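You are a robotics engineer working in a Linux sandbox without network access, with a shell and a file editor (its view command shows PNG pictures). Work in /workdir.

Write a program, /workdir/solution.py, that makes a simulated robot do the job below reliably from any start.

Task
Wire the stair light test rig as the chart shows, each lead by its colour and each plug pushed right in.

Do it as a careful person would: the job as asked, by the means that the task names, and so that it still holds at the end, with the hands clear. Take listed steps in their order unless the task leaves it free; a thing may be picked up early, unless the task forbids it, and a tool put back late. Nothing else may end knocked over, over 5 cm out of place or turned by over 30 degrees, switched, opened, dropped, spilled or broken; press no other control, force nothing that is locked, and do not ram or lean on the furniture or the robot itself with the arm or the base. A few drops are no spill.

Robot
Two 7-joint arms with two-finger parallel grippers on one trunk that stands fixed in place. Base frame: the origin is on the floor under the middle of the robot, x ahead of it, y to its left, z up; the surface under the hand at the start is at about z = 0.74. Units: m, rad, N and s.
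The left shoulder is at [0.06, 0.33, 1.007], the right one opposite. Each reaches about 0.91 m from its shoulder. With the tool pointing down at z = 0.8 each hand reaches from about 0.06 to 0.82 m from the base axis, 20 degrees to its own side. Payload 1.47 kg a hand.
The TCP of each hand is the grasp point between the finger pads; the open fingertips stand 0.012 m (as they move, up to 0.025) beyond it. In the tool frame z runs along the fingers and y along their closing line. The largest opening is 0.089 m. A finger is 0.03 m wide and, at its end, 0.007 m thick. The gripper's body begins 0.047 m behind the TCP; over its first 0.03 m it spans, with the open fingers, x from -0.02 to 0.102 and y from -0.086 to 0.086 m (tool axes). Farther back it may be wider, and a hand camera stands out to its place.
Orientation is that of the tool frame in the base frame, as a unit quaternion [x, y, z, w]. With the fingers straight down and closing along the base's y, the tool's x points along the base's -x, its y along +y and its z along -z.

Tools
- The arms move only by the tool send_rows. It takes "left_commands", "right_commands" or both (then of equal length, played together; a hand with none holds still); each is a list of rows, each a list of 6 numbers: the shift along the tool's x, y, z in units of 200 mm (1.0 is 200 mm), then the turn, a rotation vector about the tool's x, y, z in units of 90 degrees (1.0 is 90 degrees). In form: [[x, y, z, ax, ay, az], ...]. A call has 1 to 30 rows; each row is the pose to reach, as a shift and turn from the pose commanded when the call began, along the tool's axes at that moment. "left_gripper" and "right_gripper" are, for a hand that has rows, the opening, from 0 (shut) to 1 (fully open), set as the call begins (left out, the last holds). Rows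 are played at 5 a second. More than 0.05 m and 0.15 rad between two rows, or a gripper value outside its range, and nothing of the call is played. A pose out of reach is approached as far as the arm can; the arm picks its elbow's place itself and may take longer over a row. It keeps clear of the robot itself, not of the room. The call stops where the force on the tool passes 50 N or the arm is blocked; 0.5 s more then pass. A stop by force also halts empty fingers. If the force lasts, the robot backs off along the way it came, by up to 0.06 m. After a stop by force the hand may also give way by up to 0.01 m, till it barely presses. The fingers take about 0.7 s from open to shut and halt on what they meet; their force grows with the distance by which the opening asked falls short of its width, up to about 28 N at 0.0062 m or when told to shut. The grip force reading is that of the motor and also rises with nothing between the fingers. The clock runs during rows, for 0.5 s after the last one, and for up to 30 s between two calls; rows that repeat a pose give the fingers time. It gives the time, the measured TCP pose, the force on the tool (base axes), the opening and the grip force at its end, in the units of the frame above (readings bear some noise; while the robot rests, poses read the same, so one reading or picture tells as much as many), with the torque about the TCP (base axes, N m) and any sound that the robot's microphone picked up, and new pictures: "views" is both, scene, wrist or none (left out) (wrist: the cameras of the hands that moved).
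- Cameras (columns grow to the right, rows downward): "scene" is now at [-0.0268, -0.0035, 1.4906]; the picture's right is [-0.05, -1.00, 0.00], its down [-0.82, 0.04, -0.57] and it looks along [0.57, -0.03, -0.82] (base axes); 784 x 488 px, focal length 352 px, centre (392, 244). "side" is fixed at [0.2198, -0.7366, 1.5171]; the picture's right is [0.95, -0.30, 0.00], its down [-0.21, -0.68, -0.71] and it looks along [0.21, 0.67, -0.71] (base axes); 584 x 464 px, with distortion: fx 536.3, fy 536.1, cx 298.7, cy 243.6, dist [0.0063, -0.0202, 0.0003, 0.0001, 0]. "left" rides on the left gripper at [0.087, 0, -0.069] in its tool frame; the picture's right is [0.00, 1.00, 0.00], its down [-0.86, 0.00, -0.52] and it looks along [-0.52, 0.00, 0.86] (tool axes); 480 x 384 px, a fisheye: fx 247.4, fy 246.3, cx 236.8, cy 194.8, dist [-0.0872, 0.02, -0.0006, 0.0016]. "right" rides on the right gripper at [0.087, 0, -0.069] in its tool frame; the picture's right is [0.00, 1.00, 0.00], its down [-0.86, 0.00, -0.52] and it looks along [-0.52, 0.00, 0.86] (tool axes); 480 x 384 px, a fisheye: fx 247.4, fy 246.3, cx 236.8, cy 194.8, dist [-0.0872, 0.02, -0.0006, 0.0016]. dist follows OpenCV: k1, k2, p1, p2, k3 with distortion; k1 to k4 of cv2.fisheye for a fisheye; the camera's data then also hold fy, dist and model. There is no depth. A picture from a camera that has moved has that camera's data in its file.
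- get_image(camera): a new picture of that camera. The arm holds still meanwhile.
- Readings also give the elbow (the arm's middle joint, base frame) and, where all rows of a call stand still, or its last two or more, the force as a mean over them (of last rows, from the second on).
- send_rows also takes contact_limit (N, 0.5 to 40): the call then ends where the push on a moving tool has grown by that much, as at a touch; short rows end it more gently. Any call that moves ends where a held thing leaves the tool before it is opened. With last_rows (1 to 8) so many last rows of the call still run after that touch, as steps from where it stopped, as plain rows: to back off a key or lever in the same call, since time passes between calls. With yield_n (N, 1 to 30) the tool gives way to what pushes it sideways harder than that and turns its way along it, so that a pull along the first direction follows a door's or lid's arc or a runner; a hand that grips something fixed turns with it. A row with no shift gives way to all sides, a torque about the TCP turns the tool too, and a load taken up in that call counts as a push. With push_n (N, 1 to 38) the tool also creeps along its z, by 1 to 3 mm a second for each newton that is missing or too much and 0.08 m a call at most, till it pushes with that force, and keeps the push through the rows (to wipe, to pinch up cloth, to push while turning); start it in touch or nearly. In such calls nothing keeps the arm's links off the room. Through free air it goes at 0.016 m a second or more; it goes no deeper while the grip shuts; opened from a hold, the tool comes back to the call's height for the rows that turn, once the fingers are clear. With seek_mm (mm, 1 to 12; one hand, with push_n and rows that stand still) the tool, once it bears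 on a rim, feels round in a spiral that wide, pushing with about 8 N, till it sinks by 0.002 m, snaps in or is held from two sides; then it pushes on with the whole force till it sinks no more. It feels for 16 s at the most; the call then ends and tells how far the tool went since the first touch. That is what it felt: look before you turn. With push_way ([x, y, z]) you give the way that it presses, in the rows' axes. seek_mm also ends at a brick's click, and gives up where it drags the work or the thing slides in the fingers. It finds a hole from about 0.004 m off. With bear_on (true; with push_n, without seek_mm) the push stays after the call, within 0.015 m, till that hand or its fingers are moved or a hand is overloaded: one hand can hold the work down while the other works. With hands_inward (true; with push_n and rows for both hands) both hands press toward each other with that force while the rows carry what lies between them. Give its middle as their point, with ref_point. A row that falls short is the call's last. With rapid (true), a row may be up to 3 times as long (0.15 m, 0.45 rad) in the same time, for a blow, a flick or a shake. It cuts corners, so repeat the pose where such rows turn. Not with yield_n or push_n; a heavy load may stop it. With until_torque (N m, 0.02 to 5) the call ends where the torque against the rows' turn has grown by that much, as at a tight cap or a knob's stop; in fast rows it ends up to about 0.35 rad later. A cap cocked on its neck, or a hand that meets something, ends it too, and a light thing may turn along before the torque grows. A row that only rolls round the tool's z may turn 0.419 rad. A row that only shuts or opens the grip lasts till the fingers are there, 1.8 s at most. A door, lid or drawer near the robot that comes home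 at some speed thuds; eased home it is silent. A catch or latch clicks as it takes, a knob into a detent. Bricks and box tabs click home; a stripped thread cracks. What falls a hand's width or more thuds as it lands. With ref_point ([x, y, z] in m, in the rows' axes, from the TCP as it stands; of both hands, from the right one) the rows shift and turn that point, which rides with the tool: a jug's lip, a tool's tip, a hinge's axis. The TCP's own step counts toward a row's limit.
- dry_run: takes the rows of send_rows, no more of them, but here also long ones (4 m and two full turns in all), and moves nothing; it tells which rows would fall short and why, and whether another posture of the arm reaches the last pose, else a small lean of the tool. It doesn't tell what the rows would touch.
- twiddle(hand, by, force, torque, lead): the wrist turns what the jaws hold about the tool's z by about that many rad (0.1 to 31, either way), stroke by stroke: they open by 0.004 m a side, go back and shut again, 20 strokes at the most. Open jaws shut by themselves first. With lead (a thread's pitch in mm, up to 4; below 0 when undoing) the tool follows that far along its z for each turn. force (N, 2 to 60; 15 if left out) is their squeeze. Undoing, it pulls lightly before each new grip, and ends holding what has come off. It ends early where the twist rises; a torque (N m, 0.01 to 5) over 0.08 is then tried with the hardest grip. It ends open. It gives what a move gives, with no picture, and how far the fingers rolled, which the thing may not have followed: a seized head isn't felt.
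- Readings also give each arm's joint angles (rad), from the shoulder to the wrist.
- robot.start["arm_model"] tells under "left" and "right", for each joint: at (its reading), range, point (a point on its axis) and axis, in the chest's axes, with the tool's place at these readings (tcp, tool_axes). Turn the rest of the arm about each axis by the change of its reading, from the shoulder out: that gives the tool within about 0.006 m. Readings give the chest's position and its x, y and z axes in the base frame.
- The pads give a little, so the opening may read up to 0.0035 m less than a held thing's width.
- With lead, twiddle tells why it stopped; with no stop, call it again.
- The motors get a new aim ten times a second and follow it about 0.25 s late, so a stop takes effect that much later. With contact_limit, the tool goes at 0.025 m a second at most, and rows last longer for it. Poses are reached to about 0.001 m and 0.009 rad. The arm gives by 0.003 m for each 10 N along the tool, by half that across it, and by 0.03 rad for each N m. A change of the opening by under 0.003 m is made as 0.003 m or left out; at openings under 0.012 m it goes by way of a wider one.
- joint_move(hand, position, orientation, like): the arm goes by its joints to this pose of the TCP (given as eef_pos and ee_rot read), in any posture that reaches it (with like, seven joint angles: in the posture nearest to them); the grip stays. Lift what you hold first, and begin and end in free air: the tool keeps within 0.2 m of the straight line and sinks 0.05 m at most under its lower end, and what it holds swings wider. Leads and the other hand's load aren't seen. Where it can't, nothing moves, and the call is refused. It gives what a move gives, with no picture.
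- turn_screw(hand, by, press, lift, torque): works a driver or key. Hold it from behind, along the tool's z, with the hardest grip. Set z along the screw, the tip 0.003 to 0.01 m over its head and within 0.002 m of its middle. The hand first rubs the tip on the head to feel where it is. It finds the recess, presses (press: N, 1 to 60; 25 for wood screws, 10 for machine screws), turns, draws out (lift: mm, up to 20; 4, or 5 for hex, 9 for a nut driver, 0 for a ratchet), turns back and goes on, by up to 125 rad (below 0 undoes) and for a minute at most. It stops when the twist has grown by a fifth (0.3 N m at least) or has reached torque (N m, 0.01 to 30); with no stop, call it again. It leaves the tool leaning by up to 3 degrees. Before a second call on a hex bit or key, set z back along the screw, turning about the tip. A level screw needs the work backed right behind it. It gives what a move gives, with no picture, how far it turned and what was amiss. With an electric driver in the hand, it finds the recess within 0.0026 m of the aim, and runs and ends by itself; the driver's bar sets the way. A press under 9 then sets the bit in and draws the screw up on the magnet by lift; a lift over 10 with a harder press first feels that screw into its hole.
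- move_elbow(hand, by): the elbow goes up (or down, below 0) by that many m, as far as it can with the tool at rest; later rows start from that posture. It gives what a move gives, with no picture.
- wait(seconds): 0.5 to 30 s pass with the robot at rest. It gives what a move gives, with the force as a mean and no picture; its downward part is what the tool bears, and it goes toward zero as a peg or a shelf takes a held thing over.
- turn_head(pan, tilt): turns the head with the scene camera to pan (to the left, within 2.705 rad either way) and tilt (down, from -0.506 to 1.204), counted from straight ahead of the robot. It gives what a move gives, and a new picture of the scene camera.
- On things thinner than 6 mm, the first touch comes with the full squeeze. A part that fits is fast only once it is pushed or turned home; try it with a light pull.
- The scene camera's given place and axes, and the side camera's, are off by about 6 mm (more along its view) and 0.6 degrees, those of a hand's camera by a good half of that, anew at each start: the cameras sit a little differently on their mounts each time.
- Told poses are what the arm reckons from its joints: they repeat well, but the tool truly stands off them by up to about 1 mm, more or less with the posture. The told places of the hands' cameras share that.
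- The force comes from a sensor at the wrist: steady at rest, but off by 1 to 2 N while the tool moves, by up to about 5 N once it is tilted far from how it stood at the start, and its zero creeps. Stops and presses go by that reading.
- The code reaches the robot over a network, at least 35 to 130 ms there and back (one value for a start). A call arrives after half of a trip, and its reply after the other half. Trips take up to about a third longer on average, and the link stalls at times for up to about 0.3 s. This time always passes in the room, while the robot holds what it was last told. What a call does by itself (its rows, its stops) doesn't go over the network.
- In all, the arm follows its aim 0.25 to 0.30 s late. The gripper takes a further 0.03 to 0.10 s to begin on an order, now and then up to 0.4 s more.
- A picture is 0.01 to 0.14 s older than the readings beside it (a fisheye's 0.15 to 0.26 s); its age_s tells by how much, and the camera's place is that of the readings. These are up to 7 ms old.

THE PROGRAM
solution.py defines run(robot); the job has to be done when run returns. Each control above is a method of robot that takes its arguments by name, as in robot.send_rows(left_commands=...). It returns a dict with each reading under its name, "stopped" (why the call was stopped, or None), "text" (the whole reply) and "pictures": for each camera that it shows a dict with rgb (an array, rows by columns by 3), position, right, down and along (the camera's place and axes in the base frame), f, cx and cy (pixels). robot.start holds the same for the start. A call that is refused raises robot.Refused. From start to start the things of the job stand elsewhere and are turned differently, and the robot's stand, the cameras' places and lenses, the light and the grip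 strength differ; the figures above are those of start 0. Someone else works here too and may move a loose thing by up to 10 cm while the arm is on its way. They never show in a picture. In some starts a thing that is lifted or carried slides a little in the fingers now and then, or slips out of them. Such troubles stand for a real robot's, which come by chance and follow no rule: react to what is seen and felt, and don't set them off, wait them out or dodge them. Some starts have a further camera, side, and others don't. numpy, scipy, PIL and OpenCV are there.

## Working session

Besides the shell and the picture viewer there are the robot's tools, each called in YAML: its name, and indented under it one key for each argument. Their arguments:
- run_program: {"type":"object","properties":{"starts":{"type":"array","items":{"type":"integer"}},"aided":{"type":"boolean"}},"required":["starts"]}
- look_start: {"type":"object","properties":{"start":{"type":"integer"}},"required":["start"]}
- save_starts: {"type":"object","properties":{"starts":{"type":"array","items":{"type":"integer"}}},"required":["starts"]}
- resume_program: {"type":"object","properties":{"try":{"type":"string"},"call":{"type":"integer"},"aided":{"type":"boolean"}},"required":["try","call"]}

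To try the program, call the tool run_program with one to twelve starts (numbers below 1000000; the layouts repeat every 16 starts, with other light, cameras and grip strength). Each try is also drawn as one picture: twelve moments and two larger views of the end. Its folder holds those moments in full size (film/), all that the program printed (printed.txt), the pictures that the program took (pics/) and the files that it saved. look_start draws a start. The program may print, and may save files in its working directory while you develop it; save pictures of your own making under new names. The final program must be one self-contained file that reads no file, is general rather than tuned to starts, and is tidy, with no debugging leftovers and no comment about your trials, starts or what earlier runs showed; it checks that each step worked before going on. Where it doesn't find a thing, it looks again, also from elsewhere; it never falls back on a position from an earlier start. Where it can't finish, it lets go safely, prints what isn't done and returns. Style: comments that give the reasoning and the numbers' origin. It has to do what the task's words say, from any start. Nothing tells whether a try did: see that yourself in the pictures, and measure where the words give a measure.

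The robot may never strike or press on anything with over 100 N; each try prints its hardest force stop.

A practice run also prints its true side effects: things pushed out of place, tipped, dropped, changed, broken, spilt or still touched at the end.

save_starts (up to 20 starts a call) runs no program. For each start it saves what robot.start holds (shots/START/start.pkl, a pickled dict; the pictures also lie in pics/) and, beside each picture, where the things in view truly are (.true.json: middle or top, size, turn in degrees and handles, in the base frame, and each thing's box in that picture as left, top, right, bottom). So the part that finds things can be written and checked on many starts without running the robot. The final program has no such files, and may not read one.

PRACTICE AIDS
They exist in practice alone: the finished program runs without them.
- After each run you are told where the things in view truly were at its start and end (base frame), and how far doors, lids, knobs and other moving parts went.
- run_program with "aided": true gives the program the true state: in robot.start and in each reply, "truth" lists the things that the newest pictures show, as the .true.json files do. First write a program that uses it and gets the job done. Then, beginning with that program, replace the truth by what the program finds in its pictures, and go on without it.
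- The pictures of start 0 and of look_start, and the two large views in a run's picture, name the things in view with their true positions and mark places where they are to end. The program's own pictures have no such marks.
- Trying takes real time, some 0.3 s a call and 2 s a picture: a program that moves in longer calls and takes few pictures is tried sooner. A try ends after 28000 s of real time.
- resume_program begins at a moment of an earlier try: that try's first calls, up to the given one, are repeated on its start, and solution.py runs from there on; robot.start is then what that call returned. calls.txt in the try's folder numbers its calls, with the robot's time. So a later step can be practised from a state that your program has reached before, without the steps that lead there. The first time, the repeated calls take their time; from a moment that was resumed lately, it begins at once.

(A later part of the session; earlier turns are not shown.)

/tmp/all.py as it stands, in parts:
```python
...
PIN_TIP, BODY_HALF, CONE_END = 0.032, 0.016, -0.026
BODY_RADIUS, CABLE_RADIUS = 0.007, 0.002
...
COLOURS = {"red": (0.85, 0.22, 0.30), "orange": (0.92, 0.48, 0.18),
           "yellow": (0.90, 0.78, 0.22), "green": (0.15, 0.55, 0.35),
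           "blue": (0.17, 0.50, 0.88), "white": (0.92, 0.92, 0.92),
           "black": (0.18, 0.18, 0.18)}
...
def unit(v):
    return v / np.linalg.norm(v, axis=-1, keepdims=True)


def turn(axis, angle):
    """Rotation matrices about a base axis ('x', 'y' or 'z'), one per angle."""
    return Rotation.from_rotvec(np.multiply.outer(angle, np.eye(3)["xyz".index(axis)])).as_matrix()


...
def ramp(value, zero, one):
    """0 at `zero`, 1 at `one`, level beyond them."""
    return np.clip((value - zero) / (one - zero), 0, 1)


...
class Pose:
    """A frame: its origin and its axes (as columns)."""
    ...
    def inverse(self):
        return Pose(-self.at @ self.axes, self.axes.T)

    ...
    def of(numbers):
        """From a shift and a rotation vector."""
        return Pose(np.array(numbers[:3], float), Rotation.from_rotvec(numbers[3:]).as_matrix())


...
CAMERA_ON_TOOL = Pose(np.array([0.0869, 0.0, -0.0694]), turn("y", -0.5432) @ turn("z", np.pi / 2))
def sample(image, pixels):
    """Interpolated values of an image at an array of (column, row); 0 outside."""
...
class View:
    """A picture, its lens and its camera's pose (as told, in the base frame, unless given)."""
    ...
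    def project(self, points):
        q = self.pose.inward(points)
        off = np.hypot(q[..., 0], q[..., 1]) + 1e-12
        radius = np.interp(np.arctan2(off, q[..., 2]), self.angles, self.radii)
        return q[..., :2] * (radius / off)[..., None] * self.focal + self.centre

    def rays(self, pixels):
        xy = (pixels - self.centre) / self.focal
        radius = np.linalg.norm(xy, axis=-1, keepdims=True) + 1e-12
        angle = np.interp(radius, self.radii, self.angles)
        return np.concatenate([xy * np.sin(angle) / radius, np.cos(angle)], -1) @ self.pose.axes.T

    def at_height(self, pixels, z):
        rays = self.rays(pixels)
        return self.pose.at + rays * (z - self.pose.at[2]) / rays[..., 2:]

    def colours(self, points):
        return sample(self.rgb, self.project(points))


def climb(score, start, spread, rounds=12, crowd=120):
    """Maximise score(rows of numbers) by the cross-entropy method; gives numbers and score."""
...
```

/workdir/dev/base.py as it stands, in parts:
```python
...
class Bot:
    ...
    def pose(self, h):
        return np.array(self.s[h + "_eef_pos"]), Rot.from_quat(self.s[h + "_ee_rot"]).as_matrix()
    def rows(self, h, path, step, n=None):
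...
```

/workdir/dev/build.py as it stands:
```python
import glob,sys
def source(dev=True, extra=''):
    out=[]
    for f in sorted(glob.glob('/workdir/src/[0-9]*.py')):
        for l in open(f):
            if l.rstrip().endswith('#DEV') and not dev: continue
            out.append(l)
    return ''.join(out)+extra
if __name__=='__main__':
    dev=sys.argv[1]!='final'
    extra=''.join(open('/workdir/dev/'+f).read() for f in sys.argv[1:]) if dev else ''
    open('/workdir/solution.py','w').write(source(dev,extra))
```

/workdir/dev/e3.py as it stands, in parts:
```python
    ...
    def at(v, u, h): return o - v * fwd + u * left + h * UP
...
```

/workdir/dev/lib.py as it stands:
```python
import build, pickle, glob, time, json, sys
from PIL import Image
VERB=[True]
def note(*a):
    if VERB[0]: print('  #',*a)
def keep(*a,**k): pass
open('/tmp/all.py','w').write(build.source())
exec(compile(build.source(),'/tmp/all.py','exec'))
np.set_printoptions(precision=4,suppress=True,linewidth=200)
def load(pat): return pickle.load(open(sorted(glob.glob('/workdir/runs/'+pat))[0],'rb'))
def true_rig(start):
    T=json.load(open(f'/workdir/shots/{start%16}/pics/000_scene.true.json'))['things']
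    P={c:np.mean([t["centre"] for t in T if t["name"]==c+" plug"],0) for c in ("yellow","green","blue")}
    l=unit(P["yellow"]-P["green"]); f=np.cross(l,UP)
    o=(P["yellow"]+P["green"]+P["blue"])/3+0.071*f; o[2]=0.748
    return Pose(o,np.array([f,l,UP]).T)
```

View /workdir/v/a.png

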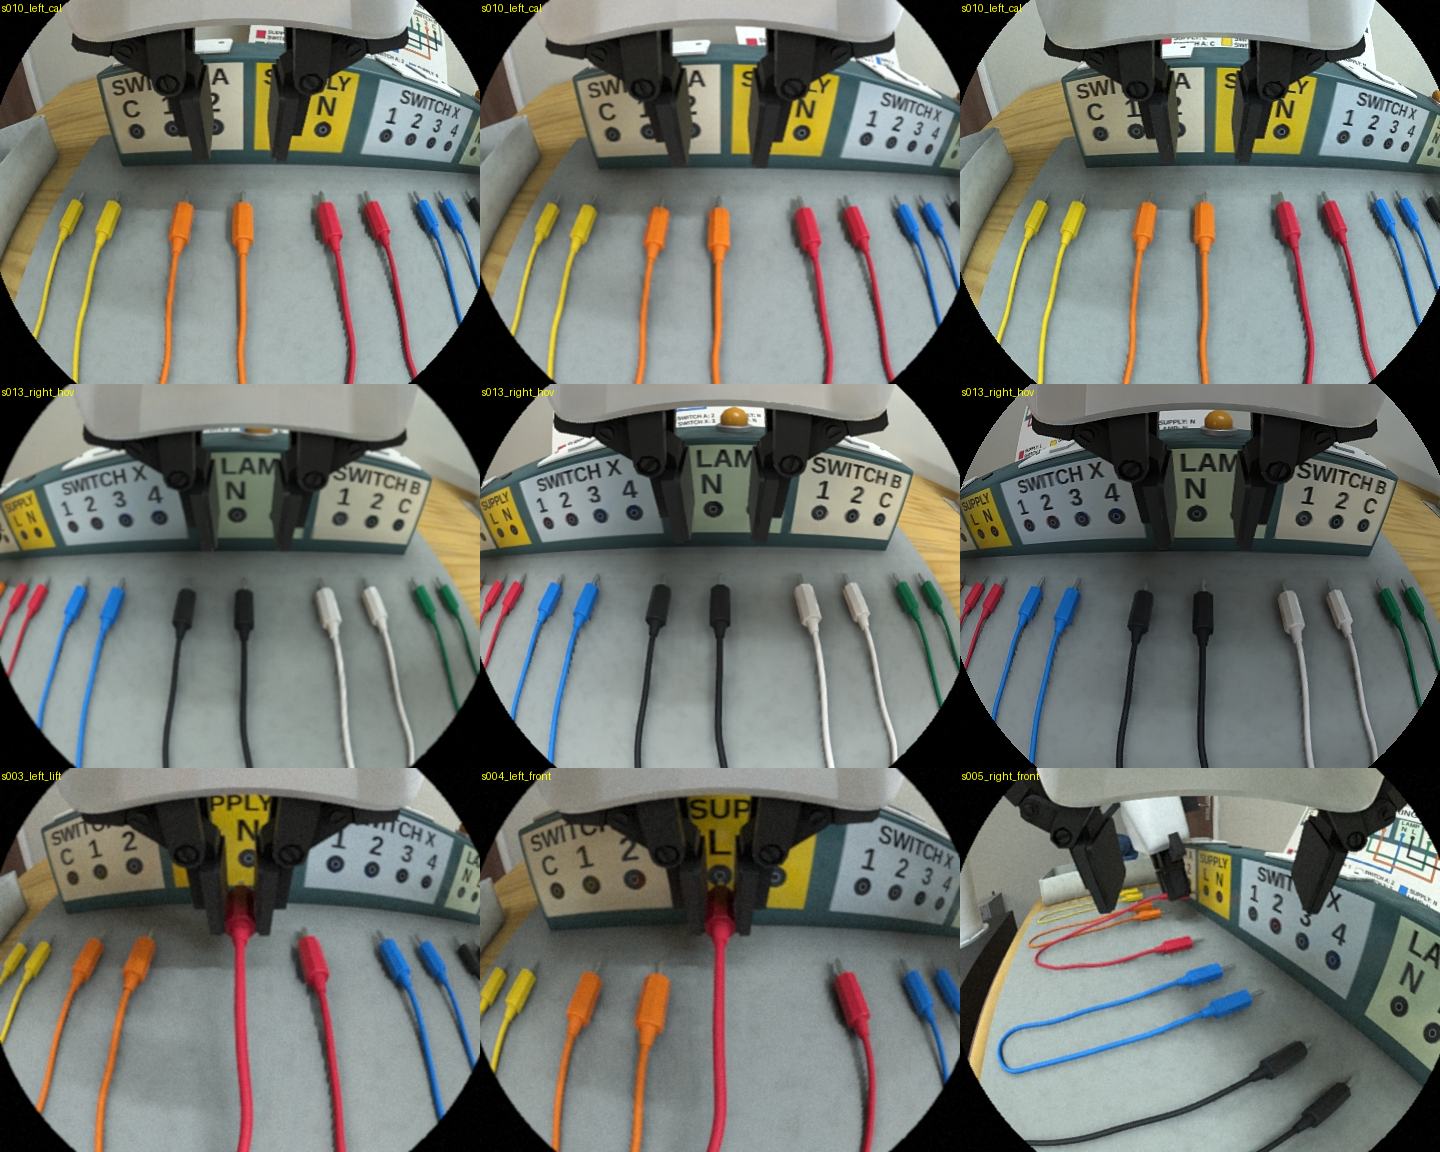

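```bash
cd /workdir && cat > src/40_plugs.py <<'E'
# ---------------------------------------------------------- plugs in pictures

def plug_pose(row):
    """A plug's frame from x, y, z, yaw and pitch: mid-body, with x toward the pin."""
    return Pose(np.array(row[:3]), turn("z", row[3]) @ turn("y", row[4]))


def heading(pose):
    return np.arctan2(pose.axes[1, 0], pose.axes[0, 0])


def plug_row(pose):
    return np.r_[pose.at, heading(pose), -np.arcsin(pose.axes[2, 0])]


def plug_rim():
    """The outline of a plug: place along its axis, radius, and angle round the end."""
    sides = [(s, BODY_RADIUS, a) for s in np.linspace(-0.014, 0.014, 5) for a in (0, np.pi)]
    front = [(BODY_HALF, BODY_RADIUS, a) for a in np.radians([35, 55, 73, 90, 107, 125, 145])]
    shoulders = [(-BODY_HALF, BODY_RADIUS, a) for a in np.radians([-20, -32, -148, -160])]
    tail = [(s, r, a) for s, r in ((-0.024, 0.0035), (-0.032, CABLE_RADIUS)) for a in (0, np.pi)]
    return np.array(sides + front + shoulders + tail).T


class HandView(View):
    """A hand camera's picture, placed in the rig's frame, that can tell the leads' colours."""

    def __init__(self, picture, pose, tool):
        super().__init__(picture, pose)
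        height, width = self.rgb.shape[:2]
        self.pixels = np.stack(np.meshgrid(np.arange(width), np.arange(height)), -1)
        smooth = cv2.GaussianBlur(self.rgb, (0, 0), 0.7)
        # Rays that pass the fingertips on the camera's side of the tool miss the gripper.
        sight = self.rays(self.pixels) @ tool.axes
        lit = cv2.erode((cv2.medianBlur(smooth.max(2).astype(np.uint8), 31) > 12).astype(np.uint8), np.ones((7, 7)))
        self.clear = (sight[..., 0] > -0.72 * sight[..., 2]) & (lit > 0)
        ground = self.at_height(self.pixels, 0)
        mat = self.clear & (abs(ground[..., 0] + 0.13) < 0.13) & (abs(ground[..., 1]) < 0.37)
        # The grey mat tells the colour of the light.
        grey = np.median(smooth[mat if mat.sum() > 500 else self.clear], 0)
        balanced = (smooth * grey.mean() / grey).astype(np.float32)
        self.hue, self.saturation, _ = cv2.split(cv2.cvtColor(balanced, cv2.COLOR_RGB2HSV))
        # White and black are told by brightness against the surroundings, as shadows vary.
        self.brightness = balanced.mean(2)
        self.shade = self.brightness / (cv2.medianBlur(self.brightness.clip(0, 255).astype(np.uint8), 91) + 1.0)
        self.inks = {}

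    def ink(self, colour):
        """For each pixel, from 0 to 1, how well it shows a lead of this colour."""
        if colour not in self.inks:
            if colour == "white":
                ink = ramp(self.shade, 1.03, 1.25) * ramp(self.saturation, 0.35, 0.2)
            elif colour == "black":
                ink = ramp(self.shade, 0.85, 0.5) * ramp(self.saturation, 0.5, 0.3)
            else:
                hue = cv2.cvtColor(np.float32([[COLOURS[colour]]]), cv2.COLOR_RGB2HSV)[0, 0, 0]
                # Red, orange and yellow lie about 28 degrees of hue apart.
                ink = ramp(abs((self.hue - hue + 180) % 360 - 180), 18, 10) * ramp(self.saturation, 0.25, 0.6)
            self.inks[colour] = ink.astype(np.float32)
        return self.inks[colour]

    def plug_match(self, colour, rows):
        """For each plug pose, up to 1: the colour is inside the outline and not outside it."""
        place, radius, angle = plug_rim()
        middle = rows[:, None, :3]
        axis = (turn("z", rows[:, 3]) @ turn("y", rows[:, 4]))[:, None, :, 0]
        sight = unit(middle - self.pose.at)
        side = unit(np.cross(sight, axis))
        lengthwise = np.cross(side, sight)
        over = np.cross(axis, side)
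        over *= np.sign((over * lengthwise).sum(-1, keepdims=True))
        cos, sin = np.cos(angle)[:, None], np.sin(angle)[:, None]
        rim = middle + axis * place[:, None] + radius[:, None] * (side * cos + over * sin)
        out = side * cos + lengthwise * sin
        margins = np.array([-0.0022, -0.0007, 0.0007, 0.0022])[:, None, None, None]
        seen = sample(self.ink(colour), self.project(rim + margins * out))
        return (seen * -np.sign(margins[..., 0])).mean((0, 2)) * 2

    def loose_plugs(self, colour):
        """Match and pose of each plug of this colour that lies in view before the rig."""
        x, y = np.meshgrid(np.arange(-0.42, -0.004, 0.001), np.arange(-0.52, 0.52, 0.001))
        ground = np.stack([x, y, np.full(x.shape, BODY_RADIUS)], -1)
        plan = sample(self.ink(colour) * self.clear, self.project(ground))
        plan[np.linalg.norm(ground - self.pose.at, axis=2) > 2.3 * self.pose.at[2]] = 0  # too aslant
        # A body is 14 mm wide and a cable 4 mm, so only bodies are over 9 mm thick.
        thickness = cv2.distanceTransform((plan > 0.5).astype(np.uint8), cv2.DIST_L2, 5)
        _, _, stats, middles = cv2.connectedComponentsWithStats((thickness > 4.5).astype(np.uint8))
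        found = []
        for (col, row), area in zip(middles[1:], stats[1:, 4]):
            if area > 900:
                continue
            starts = np.array([[*(ground[int(row), int(col)] + turn("z", yaw)[:, 0] * slide), yaw, 0]
                               for yaw in np.arange(-np.pi, np.pi, np.pi / 16) for slide in np.arange(-0.009, 0.01, 0.003)])
            start = starts[self.plug_match(colour, starts).argmax()]
            found.append(fit_plug([self], colour, plug_pose(start), (0.002, 0.002, 0, 0.1, 0)))
        found.sort(key=lambda fit: -fit[0])
        return [(match, plug) for i, (match, plug) in enumerate(found)
                if match > 0.3 and all(np.linalg.norm(plug.at - other.at) > 0.013 for _, other in found[:i])]


def fit_plug(views, colour, plug, spread):
    """Refine a plug's pose; `spread` says how unsure x, y, z, yaw and pitch are."""
    def score(rows):
        return np.mean([view.plug_match(colour, rows) for view in views], 0)

    row, match = climb(score, plug_row(plug), np.array(spread) + 1e-9)
    return match, plug_pose(row)


E
cat > dev/t4.py <<'E'
from lib import *
cal=pickle.load(open('cal004b.pkl','rb'))
Y={'yellow':(346,302),'orange':(238,194),'red':(130,86),'blue':(22,-22),'black':(-86,-130),'white':(-194,-238),'green':(-302,-346)}
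res={c:[] for c in Y}
for st in cal:
    fr=Pose.of(cal[st][0]); ms=[Pose.of(m) for m in cal[st][1]]
    for f in sorted(glob.glob(f'../runs/004_start{st}/s0*.pkl')):
        n=int(f.split('/')[-1][1:4])
        if n not in (2,3,10,11,12,13): continue
        p=pickle.load(open(f,'rb')); v=View(p); t=time.process_time()
        v=HandView(p,fr.inverse()@v.told@ms['right' in f],fr.inverse()@v.told@CAMERA_ON_TOOL.inverse())
        out=[]
        for c in Y:
            for m,pl in v.loose_plugs(c):
                r=plug_row(pl); y=min(Y[c],key=lambda y:abs(y-r[1]*1000)); e=np.array([r[0]*1000+74,r[1]*1000-y,r[3]*100])
                if abs(e).max()>12: print('BAD',st,n,c,round(m,2),r)
                else: res[c].append([m,*e,n,abs(r[1]-v.pose.at[1])])
    print(st,round(time.process_time()-t,2),end='; ')
for c in Y:
    a=np.array(res[c]); print('\n',c,len(a),a[:,0].min().round(2),a.mean(0)[:4].round(2),a.std(0)[:4].round(2),end='')
    a=a[(a[:,4]>5)&(a[:,5]<0.12)]
    if len(a): print('   near',len(a),a[:,0].min().round(2),a.mean(0)[:4].round(2),a.std(0)[:4].round(2),end='')
E
cd dev && python3 t4.py
```

```text
BAD 1 2 black 0.36 [0.0005 0.2233 0.007  1.5603 0.    ]
BAD 1 2 black 0.33 [0.0011 0.2678 0.007  1.5531 0.    ]
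BAD 1 2 black 0.31 [ 0.0015 -0.1382  0.007  -1.5628 -0.    ]
BAD 1 2 white 0.39 [-0.0682 -0.2533  0.007  -0.2881  0.    ]
BAD 1 2 white 0.38 [-0.2584 -0.1126  0.007   1.8804 -0.    ]
BAD 1 2 white 0.35 [-0.0741 -0.1999  0.007  -0.1418  0.    ]
BAD 1 2 white 0.32 [-0.2799 -0.0712  0.007  -1.2194  0.    ]
BAD 1 3 black 0.43 [-0.3264  0.0204  0.007   1.7857 -0.    ]
BAD 1 3 black 0.32 [ 0.0003 -0.1561  0.007  -1.5753 -0.    ]
BAD 1 3 black 0.32 [-0.2267  0.2131  0.007  -2.548   0.    ]
BAD 1 3 white 0.37 [-0.2496  0.1521  0.007   1.0234 -0.    ]
BAD 1 10 black 0.46 [-0.074  -0.0796  0.007  -0.6861 -0.    ]
BAD 1 10 white 0.57 [-0.1897  0.0582  0.007  -1.2245  0.    ]
BAD 1 11 white 0.61 [-0.1956 -0.0514  0.007   1.1791  0.    ]
BAD 1 11 white 0.5 [-0.1985 -0.3203  0.007  -1.3145  0.    ]
BAD 1 11 white 0.31 [-0.0556  0.0527  0.007   0.0481 -0.    ]
BAD 1 12 black 0.37 [-0.1514 -0.0693  0.007  -0.2492 -0.    ]
BAD 1 12 black 0.31 [-0.1537 -0.0821  0.007   3.0648 -0.    ]
BAD 1 12 white 0.42 [-0.1946  0.0093  0.007  -1.313   0.    ]
BAD 1 12 white 0.39 [-0.1684 -0.0469  0.007  -0.8676  0.    ]
BAD 1 12 white 0.39 [-0.1176  0.3626  0.007   0.1057 -0.    ]
BAD 1 13 white 0.54 [-0.1946 -0.2696  0.007  -1.2472 -0.    ]
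BAD 1 13 white 0.51 [-0.1758  0.0512  0.007   0.9607  0.    ]
BAD 1 13 white 0.46 [-0.0827  0.1552  0.007   0.3378  0.    ]
BAD 1 13 white 0.34 [-0.1871  0.0014  0.007   2.7179  0.    ]
1 0.91; BAD 2 2 white 0.46 [-0.0723 -0.2482  0.007  -0.1263 -0.    ]
BAD 2 2 white 0.41 [-0.2574 -0.1111  0.007   1.7938  0.    ]
BAD 2 3 yellow 0.34 [-0.0733  0.2896  0.007   0.8474 -0.    ]
BAD 2 3 black 0.35 [-0.0005 -0.2182  0.007   1.5904 -0.    ]
BAD 2 3 black 0.33 [ 0.0018 -0.1419  0.007  -1.5348  0.    ]
BAD 2 3 white 0.4 [-0.2512  0.1014  0.007  -2.8049  0.    ]
BAD 2 10 black 0.47 [-0.0728 -0.0809  0.007  -0.7984  0.    ]
BAD 2 10 white 0.65 [-0.1891  0.0561  0.007  -1.0895 -0.    ]
BAD 2 10 white 0.37 [-0.1022 -0.0444  0.007   2.8184  0.    ]
BAD 2 10 white 0.36 [-0.173   0.367   0.007   0.7963  0.    ]
BAD 2 11 red 0.45 [-0.0742  0.0819  0.007   0.6121  0.    ]
BAD 2 11 white 0.65 [-0.1819 -0.0542  0.007   1.0941  0.    ]
BAD 2 11 white 0.53 [-0.188  -0.3184  0.007  -1.2627 -0.    ]
BAD 2 11 white 0.32 [-0.0566  0.0556  0.007   0.3433  0.    ]
BAD 2 12 black 0.54 [-0.077  -0.1263  0.007  -0.1898 -0.    ]
BAD 2 12 black 0.54 [-0.0766 -0.0798  0.007   0.1254  0.    ]
BAD 2 12 white 0.46 [-0.1926  0.2687  0.007   1.2637  0.    ]
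BAD 2 12 white 0.45 [-0.1369  0.3576  0.007  -2.8544  0.    ]
BAD 2 12 white 0.45 [-0.1715 -0.0419  0.007  -1.0341 -0.    ]
BAD 2 13 white 0.36 [-0.0812 -0.1077  0.007   0.019   0.    ]
BAD 2 13 white 0.34 [-0.0593 -0.1058  0.007   0.183   0.    ]
BAD 2 13 white 0.31 [-0.1915 -0.0058  0.007   0.8902  0.    ]
2 0.73; BAD 3 2 black 0.35 [-0.0003  0.2168  0.007   1.5611  0.    ]
BAD 3 2 black 0.31 [-0.0001  0.2706  0.007  -1.5513 -0.    ]
BAD 3 2 black 0.3 [ 0.0006 -0.1358  0.007   1.5497  0.    ]
BAD 3 2 white 0.38 [-0.0715 -0.249   0.007  -0.2612 -0.    ]
BAD 3 2 white 0.35 [-0.2496 -0.1004  0.007   3.1263 -0.    ]
BAD 3 3 yellow 0.42 [-0.0742  0.2975  0.007   0.745  -0.    ]
BAD 3 3 white 0.39 [-0.2515  0.1022  0.007  -2.7447 -0.    ]
BAD 3 10 black 0.45 [-0.0736 -0.0698  0.007  -0.81    0.    ]
BAD 3 10 white 0.62 [-0.1848  0.0576  0.007  -1.1333 -0.    ]
BAD 3 10 white 0.4 [-0.171   0.3667  0.007   0.8878 -0.    ]
BAD 3 10 white 0.36 [-0.0489 -0.0507  0.007  -0.1132  0.    ]
BAD 3 11 red 0.46 [-0.0748  0.0837  0.007   0.521  -0.    ]
BAD 3 11 blue 0.37 [-0.1386  0.0249  0.007   3.0867 -0.    ]
BAD 3 11 white 0.65 [-0.1819 -0.0547  0.007   1.1004  0.    ]
BAD 3 11 white 0.51 [-0.186  -0.319   0.007  -1.2579  0.    ]
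BAD 3 11 white 0.34 [-0.1668 -0.3588  0.007  -1.0618 -0.    ]
BAD 3 11 white 0.33 [-0.1079  0.0411  0.007  -2.9849  0.    ]
BAD 3 12 black 0.54 [-0.0757 -0.0821  0.007   0.1214  0.    ]
BAD 3 12 black 0.48 [-0.0745 -0.1264  0.007  -0.4061  0.    ]
BAD 3 12 white 0.46 [-0.1883  0.269   0.007   1.2366  0.    ]
BAD 3 12 white 0.39 [-0.1321  0.3598  0.007  -2.8696  0.    ]
BAD 3 12 white 0.31 [-0.1757  0.0014  0.007  -2.6375  0.    ]
BAD 3 12 white 0.31 [-0.0696  0.1608  0.007   1.5902 -0.    ]
BAD 3 13 white 0.34 [-0.0565 -0.2549  0.007   1.872   0.    ]
BAD 3 13 white 0.31 [-0.1739 -0.0028  0.007   2.5229 -0.    ]
3 0.84; BAD 4 2 black 0.48 [-0.0738 -0.0827  0.007   0.1327  0.    ]
BAD 4 2 white 0.42 [-0.0692 -0.2484  0.007  -0.2053 -0.    ]
BAD 4 2 white 0.38 [-0.072  -0.1988  0.007  -0.2614 -0.    ]
BAD 4 2 white 0.35 [-0.2795 -0.0805  0.007  -1.3152 -0.    ]
BAD 4 2 white 0.35 [-0.2556 -0.1156  0.007   1.854  -0.    ]
BAD 4 3 yellow 0.38 [-0.0774  0.3018  0.007  -2.8189  0.    ]
BAD 4 3 white 0.4 [-0.2476  0.1508  0.007   0.9837  0.    ]
BAD 4 10 black 0.47 [-0.0718 -0.079   0.007  -0.7237  0.    ]
BAD 4 10 white 0.59 [-0.188   0.0565  0.007  -1.1793 -0.    ]
BAD 4 10 white 0.36 [-0.1003 -0.0423  0.007   2.9733 -0.    ]
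BAD 4 10 white 0.3 [-0.0827  0.2152  0.007   0.0225  0.    ]
BAD 4 11 white 0.58 [-0.1969 -0.0545  0.007   1.1408  0.    ]
BAD 4 11 white 0.38 [-0.1997 -0.322   0.007  -0.7664  0.    ]
BAD 4 11 white 0.32 [-0.0543  0.0506  0.007   0.0454 -0.    ]
BAD 4 12 black 0.54 [-0.0759 -0.0803  0.007   0.1418  0.    ]
BAD 4 12 black 0.52 [-0.0749 -0.1275  0.007  -0.1892  0.    ]
BAD 4 12 white 0.5 [-0.1878  0.2667  0.007   1.1502 -0.    ]
BAD 4 12 white 0.43 [-0.1662 -0.0483  0.007  -0.8892  0.    ]
BAD 4 12 white 0.34 [-0.0704  0.1586  0.007  -1.4195  0.    ]
BAD 4 12 white 0.3 [-0.1798  0.0018  0.007  -2.6545  0.    ]
BAD 4 13 white 0.6 [-0.1935 -0.2683  0.007  -1.1363 -0.    ]
BAD 4 13 white 0.46 [-0.1764  0.0484  0.007   0.9032  0.    ]
BAD 4 13 white 0.33 [-0.1897 -0.0046  0.007   2.4738 -0.    ]
BAD 4 13 white 0.32 [-0.0868  0.15    0.007  -2.8002 -0.    ]
4 0.93; BAD 5 2 black 0.32 [-0.0005 -0.0588  0.007  -1.5904 -0.    ]
BAD 5 2 white 0.32 [-0.0724 -0.2027  0.007   0.126  -0.    ]
BAD 5 3 black 0.31 [-0.0001 -0.1567  0.007  -1.5416  0.    ]
BAD 5 3 white 0.38 [-0.2538  0.102   0.007  -2.7091 -0.    ]
BAD 5 10 black 0.47 [-0.0747 -0.079   0.007  -0.3781 -0.    ]
BAD 5 10 white 0.56 [-0.1951  0.0544  0.007  -1.228  -0.    ]
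BAD 5 10 white 0.32 [-0.159   0.3699  0.007  -0.0485 -0.    ]
BAD 5 11 white 0.67 [-0.178  -0.0554  0.007   1.1231  0.    ]
BAD 5 11 white 0.39 [-0.1846 -0.322   0.007  -0.7528 -0.    ]
BAD 5 11 white 0.3 [-0.1038  0.0422  0.007  -2.9591  0.    ]
BAD 5 12 black 0.55 [-0.0735 -0.1254  0.007   0.1204  0.    ]
BAD 5 12 white 0.54 [-0.1941  0.2702  0.007   1.1849  0.    ]
BAD 5 12 white 0.35 [-0.1714 -0.0498  0.007  -0.9126 -0.    ]
BAD 5 12 white 0.34 [-0.0706  0.1582  0.007  -1.4405  0.    ]
BAD 5 12 white 0.33 [-0.1871  0.001   0.007  -2.5404  0.    ]
BAD 5 12 white 0.32 [-0.1284  0.3627  0.007   0.3556  0.    ]
BAD 5 13 white 0.46 [-0.1841 -0.0084  0.007   1.2729  0.    ]
BAD 5 13 white 0.43 [-0.1777  0.0096  0.007   1.1304  0.    ]
5 0.85; BAD 6 2 black 0.31 [-0.0013  0.2823  0.007  -1.5455 -0.    ]
BAD 6 2 white 0.4 [-0.2573 -0.1129  0.007   1.8417  0.    ]
BAD 6 3 yellow 0.38 [-0.074   0.3044  0.007  -2.8166  0.    ]
BAD 6 3 black 0.3 [ 0.0013 -0.1549  0.007  -1.5584 -0.    ]
BAD 6 3 white 0.42 [-0.2407  0.1546  0.007   0.9412 -0.    ]
BAD 6 3 white 0.33 [-0.2868  0.0664  0.007   1.6304 -0.    ]
BAD 6 3 white 0.3 [-0.2615  0.113   0.007   1.7711  0.    ]
BAD 6 10 black 0.47 [-0.0758 -0.0776  0.007  -0.5035  0.    ]
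BAD 6 10 white 0.55 [-0.1923  0.0551  0.007  -1.2672  0.    ]
BAD 6 10 white 0.44 [-0.1751  0.3626  0.007  -2.5904  0.    ]
BAD 6 10 white 0.33 [-0.0815  0.2171  0.007   0.0663 -0.    ]
BAD 6 11 white 0.52 [-0.1877 -0.051   0.007   1.1259 -0.    ]
BAD 6 11 white 0.46 [-0.1963 -0.3336  0.007   1.8935  0.    ]
BAD 6 12 black 0.52 [-0.0744 -0.1255  0.007   0.1409  0.    ]
BAD 6 12 white 0.55 [-0.1894  0.2722  0.007   1.1866 -0.    ]
BAD 6 12 white 0.41 [-0.1321  0.3614  0.007  -2.8438  0.    ]
BAD 6 12 white 0.36 [-0.1834  0.0004  0.007  -2.6832  0.    ]
BAD 6 12 white 0.35 [-0.1727 -0.0451  0.007  -0.9247  0.    ]
BAD 6 13 black 0.4 [ 0.0024  0.1395  0.007   1.5609 -0.    ]
BAD 6 13 black 0.33 [ 0.0018 -0.0673  0.007  -1.6917 -0.    ]
BAD 6 13 white 0.57 [-0.1643  0.0521  0.007   0.9545  0.    ]
BAD 6 13 white 0.39 [-0.0805  0.1484  0.007   0.6782 -0.    ]
BAD 6 13 white 0.32 [-0.1768  0.0018  0.007   2.7297 -0.    ]
6 0.83; BAD 7 2 black 0.33 [-0.2492 -0.177   0.007  -1.0778  0.    ]
BAD 7 2 black 0.32 [-0.0006  0.2656  0.007   1.5619 -0.    ]
BAD 7 2 black 0.31 [ 0.0022 -0.1387  0.007  -1.5704  0.    ]
BAD 7 2 white 0.43 [-0.0699 -0.2482  0.007  -0.1593 -0.    ]
BAD 7 2 white 0.38 [-0.284  -0.0912  0.007   1.9794 -0.    ]
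BAD 7 3 yellow 0.41 [-0.0729  0.301   0.007   0.7556 -0.    ]
BAD 7 3 black 0.33 [-0.0008 -0.1353  0.007  -1.587   0.    ]
BAD 7 3 white 0.42 [-0.2577  0.1117  0.007  -1.827   0.    ]
BAD 7 10 black 0.48 [-0.0747 -0.081   0.007  -0.3649  0.    ]
BAD 7 10 white 0.53 [-0.195   0.0556  0.007  -1.2317  0.    ]
BAD 7 10 white 0.36 [-0.165   0.3665  0.007  -0.0006  0.    ]
BAD 7 11 red 0.54 [-0.0729  0.0895  0.007   0.2977  0.    ]
BAD 7 11 blue 0.39 [-0.1443  0.0258  0.007   3.0959  0.    ]
BAD 7 11 white 0.68 [-0.1881 -0.0536  0.007   1.1129 -0.    ]
BAD 7 11 white 0.52 [-0.1934 -0.3195  0.007  -1.2542  0.    ]
BAD 7 11 white 0.35 [-0.0533  0.0562  0.007   0.2017  0.    ]
BAD 7 11 white 0.32 [-0.1654 -0.3698  0.007  -0.7647  0.    ]
BAD 7 12 black 0.55 [-0.0744 -0.1234  0.007   0.1475  0.    ]
BAD 7 12 white 0.42 [-0.1312  0.3576  0.007   0.1899  0.    ]
BAD 7 12 white 0.38 [-0.0773 -0.0473  0.007  -2.9323  0.    ]
BAD 7 12 white 0.36 [-0.1871  0.0022  0.007  -2.6576  0.    ]
BAD 7 12 white 0.36 [-0.1733 -0.0469  0.007  -0.8274 -0.    ]
BAD 7 12 white 0.31 [-0.045   0.1103  0.007   1.8271 -0.    ]
BAD 7 13 white 0.33 [-0.0816  0.1501  0.007   0.6352 -0.    ]
BAD 7 13 white 0.31 [-0.0818 -0.109   0.007   0.0685  0.    ]
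BAD 7 13 white 0.3 [-0.182  -0.0036  0.007   2.5129  0.    ]
7 0.83; BAD 8 2 black 0.33 [-0.0012  0.2816  0.007  -1.5969  0.    ]
BAD 8 2 white 0.44 [-0.0737 -0.2499  0.007  -0.1334  0.    ]
BAD 8 2 white 0.33 [-0.2503 -0.1042  0.007  -0.4744  0.    ]
BAD 8 2 white 0.32 [-0.0775 -0.198   0.007  -0.2557  0.    ]
BAD 8 3 yellow 0.41 [-0.075   0.2959  0.007   0.6564  0.    ]
BAD 8 3 black 0.33 [ 0.0007 -0.1531  0.007   1.5585 -0.    ]
BAD 8 3 black 0.31 [-0.0013  0.2908  0.007   1.5435 -0.    ]
BAD 8 3 white 0.4 [-0.2379  0.1507  0.007   0.905   0.    ]
BAD 8 3 white 0.34 [-0.2603  0.1061  0.007   2.0017 -0.    ]
BAD 8 10 black 0.48 [-0.075  -0.0759  0.007  -0.74    0.    ]
BAD 8 10 white 0.55 [-0.1845  0.0572  0.007  -1.2542  0.    ]
BAD 8 10 white 0.36 [-0.1513  0.3699  0.007  -3.1263  0.    ]
BAD 8 11 red 0.51 [-0.0749  0.0847  0.007   0.3484 -0.    ]
BAD 8 11 blue 0.38 [-0.1441  0.0246  0.007   3.0911  0.    ]
BAD 8 11 white 0.67 [-0.1868 -0.0527  0.007   1.1109  0.    ]
BAD 8 11 white 0.5 [-0.1936 -0.3191  0.007  -1.28    0.    ]
BAD 8 11 white 0.35 [-0.1747 -0.359   0.007  -1.0551  0.    ]
BAD 8 11 white 0.34 [-0.0517  0.0545  0.007   0.1886  0.    ]
BAD 8 12 yellow 0.34 [-0.1385  0.3496  0.007   3.0875 -0.    ]
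BAD 8 12 black 0.53 [-0.0754 -0.0806  0.007   0.1268 -0.    ]
BAD 8 12 black 0.51 [-0.0759 -0.1274  0.007  -0.189   0.    ]
BAD 8 12 black 0.38 [ 0.0024 -0.0538  0.007  -1.5532 -0.    ]
BAD 8 12 black 0.32 [-0.1462 -0.069   0.007  -0.1922  0.    ]
BAD 8 12 white 0.54 [-0.1806  0.2719  0.007   1.1606 -0.    ]
BAD 8 12 white 0.43 [-0.11    0.3656  0.007   0.281   0.    ]
BAD 8 12 white 0.4 [-0.1623 -0.047   0.007  -0.8924  0.    ]
BAD 8 12 white 0.33 [-0.1758  0.0024  0.007  -2.6363  0.    ]
BAD 8 12 white 0.31 [-0.068  0.159  0.007 -1.443 -0.   ]
BAD 8 13 white 0.57 [-0.1895 -0.2692  0.007  -1.198  -0.    ]
BAD 8 13 white 0.44 [-0.194  -0.0076  0.007   1.3137 -0.    ]
BAD 8 13 white 0.44 [-0.1873  0.0136  0.007   1.1426  0.    ]
BAD 8 13 white 0.34 [-0.0823  0.1469  0.007   0.6141 -0.    ]
8 1.11; BAD 11 2 black 0.37 [0.0008 0.2999 0.007  1.5251 0.    ]
BAD 11 2 black 0.35 [ 0.0001  0.2309  0.007  -1.5851 -0.    ]
BAD 11 2 black 0.33 [0.001  0.266  0.007  1.5459 0.    ]
BAD 11 2 black 0.32 [-0.2063 -0.1184  0.007   2.986   0.    ]
BAD 11 2 black 0.31 [ 0.0008 -0.1518  0.007  -1.5159 -0.    ]
BAD 11 2 white 0.45 [-0.2821 -0.0849  0.007  -1.3387 -0.    ]
BAD 11 2 white 0.33 [-0.074  -0.1957  0.007  -0.1517  0.    ]
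BAD 11 3 yellow 0.42 [-0.0762  0.2962  0.007   0.7255 -0.    ]
BAD 11 3 black 0.32 [-0.0004 -0.1599  0.007  -1.5352  0.    ]
BAD 11 3 white 0.38 [-0.2369  0.1496  0.007   0.8634  0.    ]
BAD 11 3 white 0.33 [-0.2602  0.1058  0.007   1.8885  0.    ]
BAD 11 10 black 0.48 [-0.0744 -0.0823  0.007  -0.5188  0.    ]
BAD 11 10 white 0.58 [-0.1934  0.055   0.007  -1.1733  0.    ]
BAD 11 10 white 0.34 [-0.171   0.3663  0.007  -2.8683  0.    ]
BAD 11 11 red 0.5 [-0.0756  0.0866  0.007   0.3417  0.    ]
BAD 11 11 white 0.65 [-0.1891 -0.0539  0.007   1.1288  0.    ]
BAD 11 11 white 0.5 [-0.195  -0.3189  0.007  -1.2719  0.    ]
BAD 11 11 white 0.33 [-0.1769 -0.3589  0.007  -0.996  -0.    ]
BAD 11 12 black 0.52 [-0.0741 -0.1322  0.007  -0.1443 -0.    ]
BAD 11 12 white 0.47 [-0.1374  0.361   0.007  -2.951   0.    ]
BAD 11 12 white 0.4 [-0.1737 -0.0467  0.007  -1.0529  0.    ]
BAD 11 12 white 0.31 [-0.1848 -0.0001  0.007  -2.6587  0.    ]
BAD 11 13 white 0.53 [-0.1914 -0.267   0.007  -1.199   0.    ]
BAD 11 13 white 0.42 [-0.1887  0.0102  0.007   1.1478  0.    ]
BAD 11 13 white 0.34 [-0.0575 -0.2526  0.007   1.8428 -0.    ]
BAD 11 13 white 0.33 [-0.055  -0.2053  0.007   2.1699 -0.    ]
11 0.74; BAD 12 2 black 0.32 [-0.0002  0.2698  0.007   1.5643  0.    ]
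BAD 12 2 white 0.35 [-0.2521 -0.0998  0.007   3.0952  0.    ]
BAD 12 3 yellow 0.42 [-0.0752  0.2996  0.007   0.6058 -0.    ]
BAD 12 3 black 0.34 [-0.0012 -0.2287  0.007   1.5798 -0.    ]
BAD 12 3 black 0.33 [-0.0004  0.2934  0.007   1.5461  0.    ]
BAD 12 3 black 0.31 [-0.0009 -0.1642  0.007  -1.5973  0.    ]
BAD 12 3 white 0.43 [-0.2425  0.1504  0.007   0.948   0.    ]
BAD 12 3 white 0.32 [-0.287   0.0655  0.007   1.6545 -0.    ]
BAD 12 10 black 0.48 [-0.0754 -0.0713  0.007  -0.7956 -0.    ]
BAD 12 10 white 0.6 [-0.1855  0.0596  0.007  -1.1742  0.    ]
BAD 12 10 white 0.32 [-0.1474  0.3683  0.007  -0.0275 -0.    ]
BAD 12 11 white 0.58 [-0.1916 -0.0536  0.007   1.1304 -0.    ]
BAD 12 11 white 0.39 [-0.1931 -0.3215  0.007  -0.7675  0.    ]
BAD 12 11 white 0.36 [-0.0527  0.0529  0.007   0.0673  0.    ]
BAD 12 11 white 0.32 [-0.1328  0.0436  0.007   0.678  -0.    ]
BAD 12 12 black 0.52 [-0.0761 -0.1275  0.007  -0.3539 -0.    ]
BAD 12 12 white 0.47 [-0.1321  0.3602  0.007  -2.923   0.    ]
BAD 12 12 white 0.46 [-0.1643 -0.0471  0.007  -1.0102  0.    ]
BAD 12 12 white 0.39 [-0.1913  0.0103  0.007  -1.2783  0.    ]
BAD 12 12 white 0.32 [-0.0695  0.1619  0.007   1.5715 -0.    ]
BAD 12 12 white 0.31 [-0.1773  0.0032  0.007  -2.6408 -0.    ]
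BAD 12 13 white 0.51 [-0.1721  0.0493  0.007   0.9856 -0.    ]
BAD 12 13 white 0.39 [-0.1669 -0.3071  0.007  -1.0875 -0.    ]
BAD 12 13 white 0.38 [-0.1912  0.0096  0.007  -1.9254  0.    ]
BAD 12 13 white 0.33 [-0.086   0.1492  0.007  -2.7976  0.    ]
12 0.9; BAD 13 2 black 0.3 [-0.0013  0.2698  0.007   1.5757 -0.    ]
BAD 13 2 white 0.39 [-0.0725 -0.2482  0.007  -0.2053  0.    ]
BAD 13 2 white 0.32 [-0.2498 -0.0988  0.007  -3.0533  0.    ]
BAD 13 2 white 0.31 [-0.0743 -0.1993  0.007  -0.3528 -0.    ]
BAD 13 3 yellow 0.42 [-0.0744  0.3003  0.007   0.612   0.    ]
BAD 13 3 black 0.3 [0.0001 0.2916 0.007  1.561  0.    ]
BAD 13 3 white 0.47 [-0.235   0.1535  0.007   0.9468  0.    ]
BAD 13 3 white 0.39 [-0.2508  0.1022  0.007  -2.7723  0.    ]
BAD 13 3 white 0.3 [-0.2862  0.0527  0.007   1.6454 -0.    ]
BAD 13 10 black 0.48 [-0.0756 -0.0794  0.007  -0.5045 -0.    ]
BAD 13 10 white 0.57 [-0.1915  0.0567  0.007  -1.209   0.    ]
BAD 13 10 white 0.32 [-0.158   0.3693  0.007  -0.0325 -0.    ]
BAD 13 11 red 0.5 [-0.0757  0.0846  0.007   0.4195 -0.    ]
BAD 13 11 white 0.58 [-0.1832 -0.0534  0.007   1.1265 -0.    ]
BAD 13 11 white 0.5 [-0.1856 -0.317   0.007  -1.2226  0.    ]
BAD 13 11 white 0.31 [-0.1627 -0.3592  0.007   2.5886 -0.    ]
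BAD 13 12 black 0.31 [-0.1585 -0.0677  0.007  -0.7102 -0.    ]
BAD 13 12 white 0.53 [-0.1365  0.3606  0.007  -2.8717  0.    ]
BAD 13 12 white 0.46 [-0.1914 -0.0077  0.007   1.938  -0.    ]
BAD 13 12 white 0.36 [-0.1731 -0.0431  0.007  -0.9995 -0.    ]
BAD 13 12 white 0.32 [-0.0697  0.1609  0.007  -1.5544  0.    ]
BAD 13 13 black 0.32 [-0.0738 -0.3372  0.007   0.0472  0.    ]
BAD 13 13 white 0.46 [-0.1636  0.0492  0.007   0.9174  0.    ]
BAD 13 13 white 0.33 [-0.1751 -0.0009  0.007   2.6332  0.    ]
BAD 13 13 white 0.32 [-0.1438 -0.3166  0.007   3.125  -0.    ]
BAD 13 13 white 0.31 [-0.0885 -0.1081  0.007  -3.1389 -0.    ]
13 0.87; BAD 15 2 black 0.32 [-0.0004  0.2914  0.007   1.571   0.    ]
BAD 15 2 black 0.32 [-0.001   0.2679  0.007  -1.5927  0.    ]
BAD 15 2 white 0.45 [-0.2838 -0.0855  0.007   1.8471 -0.    ]
BAD 15 2 white 0.41 [-0.0726 -0.2497  0.007  -0.2081  0.    ]
BAD 15 2 white 0.4 [-0.0739 -0.1999  0.007  -0.1208  0.    ]
BAD 15 3 yellow 0.42 [-0.0738  0.2982  0.007   0.641   0.    ]
BAD 15 3 black 0.33 [ 0.0012  0.292   0.007   1.551  -0.    ]
BAD 15 3 black 0.32 [ 0.0015 -0.1569  0.007  -1.5652 -0.    ]
BAD 15 3 white 0.34 [-0.2495  0.1017  0.007  -2.8331  0.    ]
BAD 15 10 black 0.51 [-0.0747 -0.083   0.007  -0.4329  0.    ]
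BAD 15 10 white 0.54 [-0.1947  0.0568  0.007  -1.2187  0.    ]
BAD 15 10 white 0.37 [-0.183   0.3638  0.007   0.573   0.    ]
BAD 15 11 red 0.56 [-0.0736  0.0875  0.007   0.2905  0.    ]
BAD 15 11 white 0.65 [-0.1848 -0.0536  0.007   1.1088  0.    ]
BAD 15 11 white 0.4 [-0.1872 -0.3176  0.007  -1.1252 -0.    ]
BAD 15 11 white 0.34 [-0.05    0.0538  0.007   0.0755 -0.    ]
BAD 15 11 white 0.32 [-0.1577 -0.3677  0.007  -0.6908  0.    ]
BAD 15 11 white 0.31 [-0.1176  0.0409  0.007   0.2921  0.    ]
BAD 15 12 black 0.35 [-0.1566 -0.0837  0.007  -3.1402 -0.    ]
BAD 15 12 white 0.44 [-0.1939  0.2693  0.007   1.2458  0.    ]
BAD 15 12 white 0.4 [-0.1995  0.0094  0.007  -1.2631  0.    ]
BAD 15 12 white 0.38 [-0.1746 -0.0462  0.007  -0.9048 -0.    ]
BAD 15 12 white 0.31 [-0.0592 -0.0415  0.007   0.54   -0.    ]
BAD 15 12 white 0.3 [-0.0685  0.1606  0.007  -1.5629  0.    ]
BAD 15 12 white 0.3 [-0.1856  0.0025  0.007  -2.6685  0.    ]
BAD 15 13 white 0.44 [-0.1666  0.0463  0.007   0.9937  0.    ]
BAD 15 13 white 0.32 [-0.0829  0.1495  0.007  -2.4445 -0.    ]
BAD 15 13 white 0.3 [-0.1766 -0.0009  0.007   2.6202  0.    ]
15 0.91; 
 yellow 72 0.72 [ 0.77 -0.77 -0.03  0.58] [0.03 1.05 0.84 1.19]   near 12 0.81 [ 0.82 -0.3   0.06 -0.07] [0.01 0.84 0.65 0.67]
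 orange 96 0.5 [ 0.75 -0.7   0.39  0.14] [0.11 0.9  1.14 0.91]   near 48 0.81 [ 0.84 -0.21  0.01  0.23] [0.01 0.76 0.66 0.67]
 red 124 0.55 [ 0.74 -1.14  0.58  0.41] [0.08 0.63 0.99 1.57]   near 48 0.75 [ 0.81 -1.04  0.08 -0.06] [0.03 0.58 0.72 0.8 ]
 blue 144 0.67 [ 0.76 -0.81  0.11  0.26] [0.04 0.59 0.75 1.05]   near 24 0.8 [ 0.82 -0.82 -0.01  0.18] [0.01 0.56 0.78 0.59]
 black 104 0.46 [ 0.69 -1.45  0.66  1.75] [0.13 0.57 1.83 3.4 ]   near 48 0.68 [ 0.79 -1.42 -0.38  0.02] [0.04 0.45 0.66 0.67]
 white 79 0.32 [ 0.7  -0.14 -1.93 -2.45] [0.13 0.7  2.12 3.28]   near 47 0.52 [ 0.73 -0.2  -1.4  -2.39] [0.1  0.6  0.75 1.58]
 green 72 0.47 [ 0.63 -1.8  -0.29 -0.9 ] [0.06 0.62 0.69 1.57]   near 12 0.66 [ 0.7  -1.67 -0.24 -0.57] [0.03 0.38 0.43 0.47]
```

```bash
cd /workdir/dev && cat > t5.py <<'E'
from lib import *
cal=pickle.load(open('cal004b.pkl','rb'))
ims=[]
for st,n,y in ((2,12,-.108),(3,12,-.108),(8,13,-.108),(15,13,-.108),(2,11,-.216),(3,11,-.216),(8,13,-.216),(15,13,-.216)):
    fr=Pose.of(cal[st][0]); ms=[Pose.of(m) for m in cal[st][1]]
    f=glob.glob(f'../runs/004_start{st}/s0{n}*')[0]
    if n==12: f=glob.glob(f'../runs/004_start{st}/s011*')[0]
    p=pickle.load(open(f,'rb')); v=View(p)
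    v=HandView(p,fr.inverse()@v.told@ms['right' in f],fr.inverse()@v.told@CAMERA_ON_TOOL.inverse())
    c=v.project(np.array([-.08,y,.007])).astype(int)
    sl=np.s_[c[1]-40:c[1]+40,max(c[0]-55,0):max(c[0]-55,0)+110]
    a=v.rgb[sl].astype(np.uint8); b=cv2.applyColorMap((v.shade[sl]*128).clip(0,255).astype(np.uint8),cv2.COLORMAP_TURBO)[...,::-1]
    ims.append(cv2.resize(np.vstack([b,a])[::-1,::-1],None,fx=3,fy=3,interpolation=cv2.INTER_NEAREST))
    r=np.linalg.norm(v.pixels-v.centre,axis=2); dark=v.rgb.max(2)<14
    print(st,v.focal,v.centre,next(R for R in range(200,320) if dark[(r>=R)&(r<R+1)].mean()>.5), np.percentile(v.shade[sl],[1,5,10,90,95,99]).round(2))
bar=cv2.applyColorMap(np.tile(np.linspace(0,255,1320).astype(np.uint8),(20,1)),cv2.COLORMAP_TURBO)[...,::-1].copy(); bar[:,::66]=0
Image.fromarray(np.vstack([np.hstack(ims[:4]),np.hstack(ims[4:]),bar])).save('../v/a.png')
E
python3 t5.py
```

```text
2 [247.4 246.3] [236.8 194.8] 257 [0.24 0.3  0.32 1.16 1.19 1.29]
3 [247.4 246.3] [236.8 194.8] 257 [0.23 0.28 0.3  1.16 1.22 1.33]
8 [247.4 246.3] [236.8 194.8] 257 [0.26 0.3  0.32 1.15 1.19 1.23]
15 [247.4 246.3] [236.8 194.8] 256 [0.21 0.25 0.29 1.15 1.18 1.22]
2 [247.4 246.3] [236.8 194.8] 257 [0.56 0.72 0.8  1.53 1.68 1.81]
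3 [247.4 246.3] [236.8 194.8] 257 [0.58 0.72 0.8  1.6  1.72 1.83]
8 [247.4 246.3] [236.8 194.8] 257 [0.5  0.63 0.72 1.35 1.51 1.61]
15 [247.4 246.3] [236.8 194.8] 256 [0.44 0.59 0.69 1.39 1.63 1.73]
```

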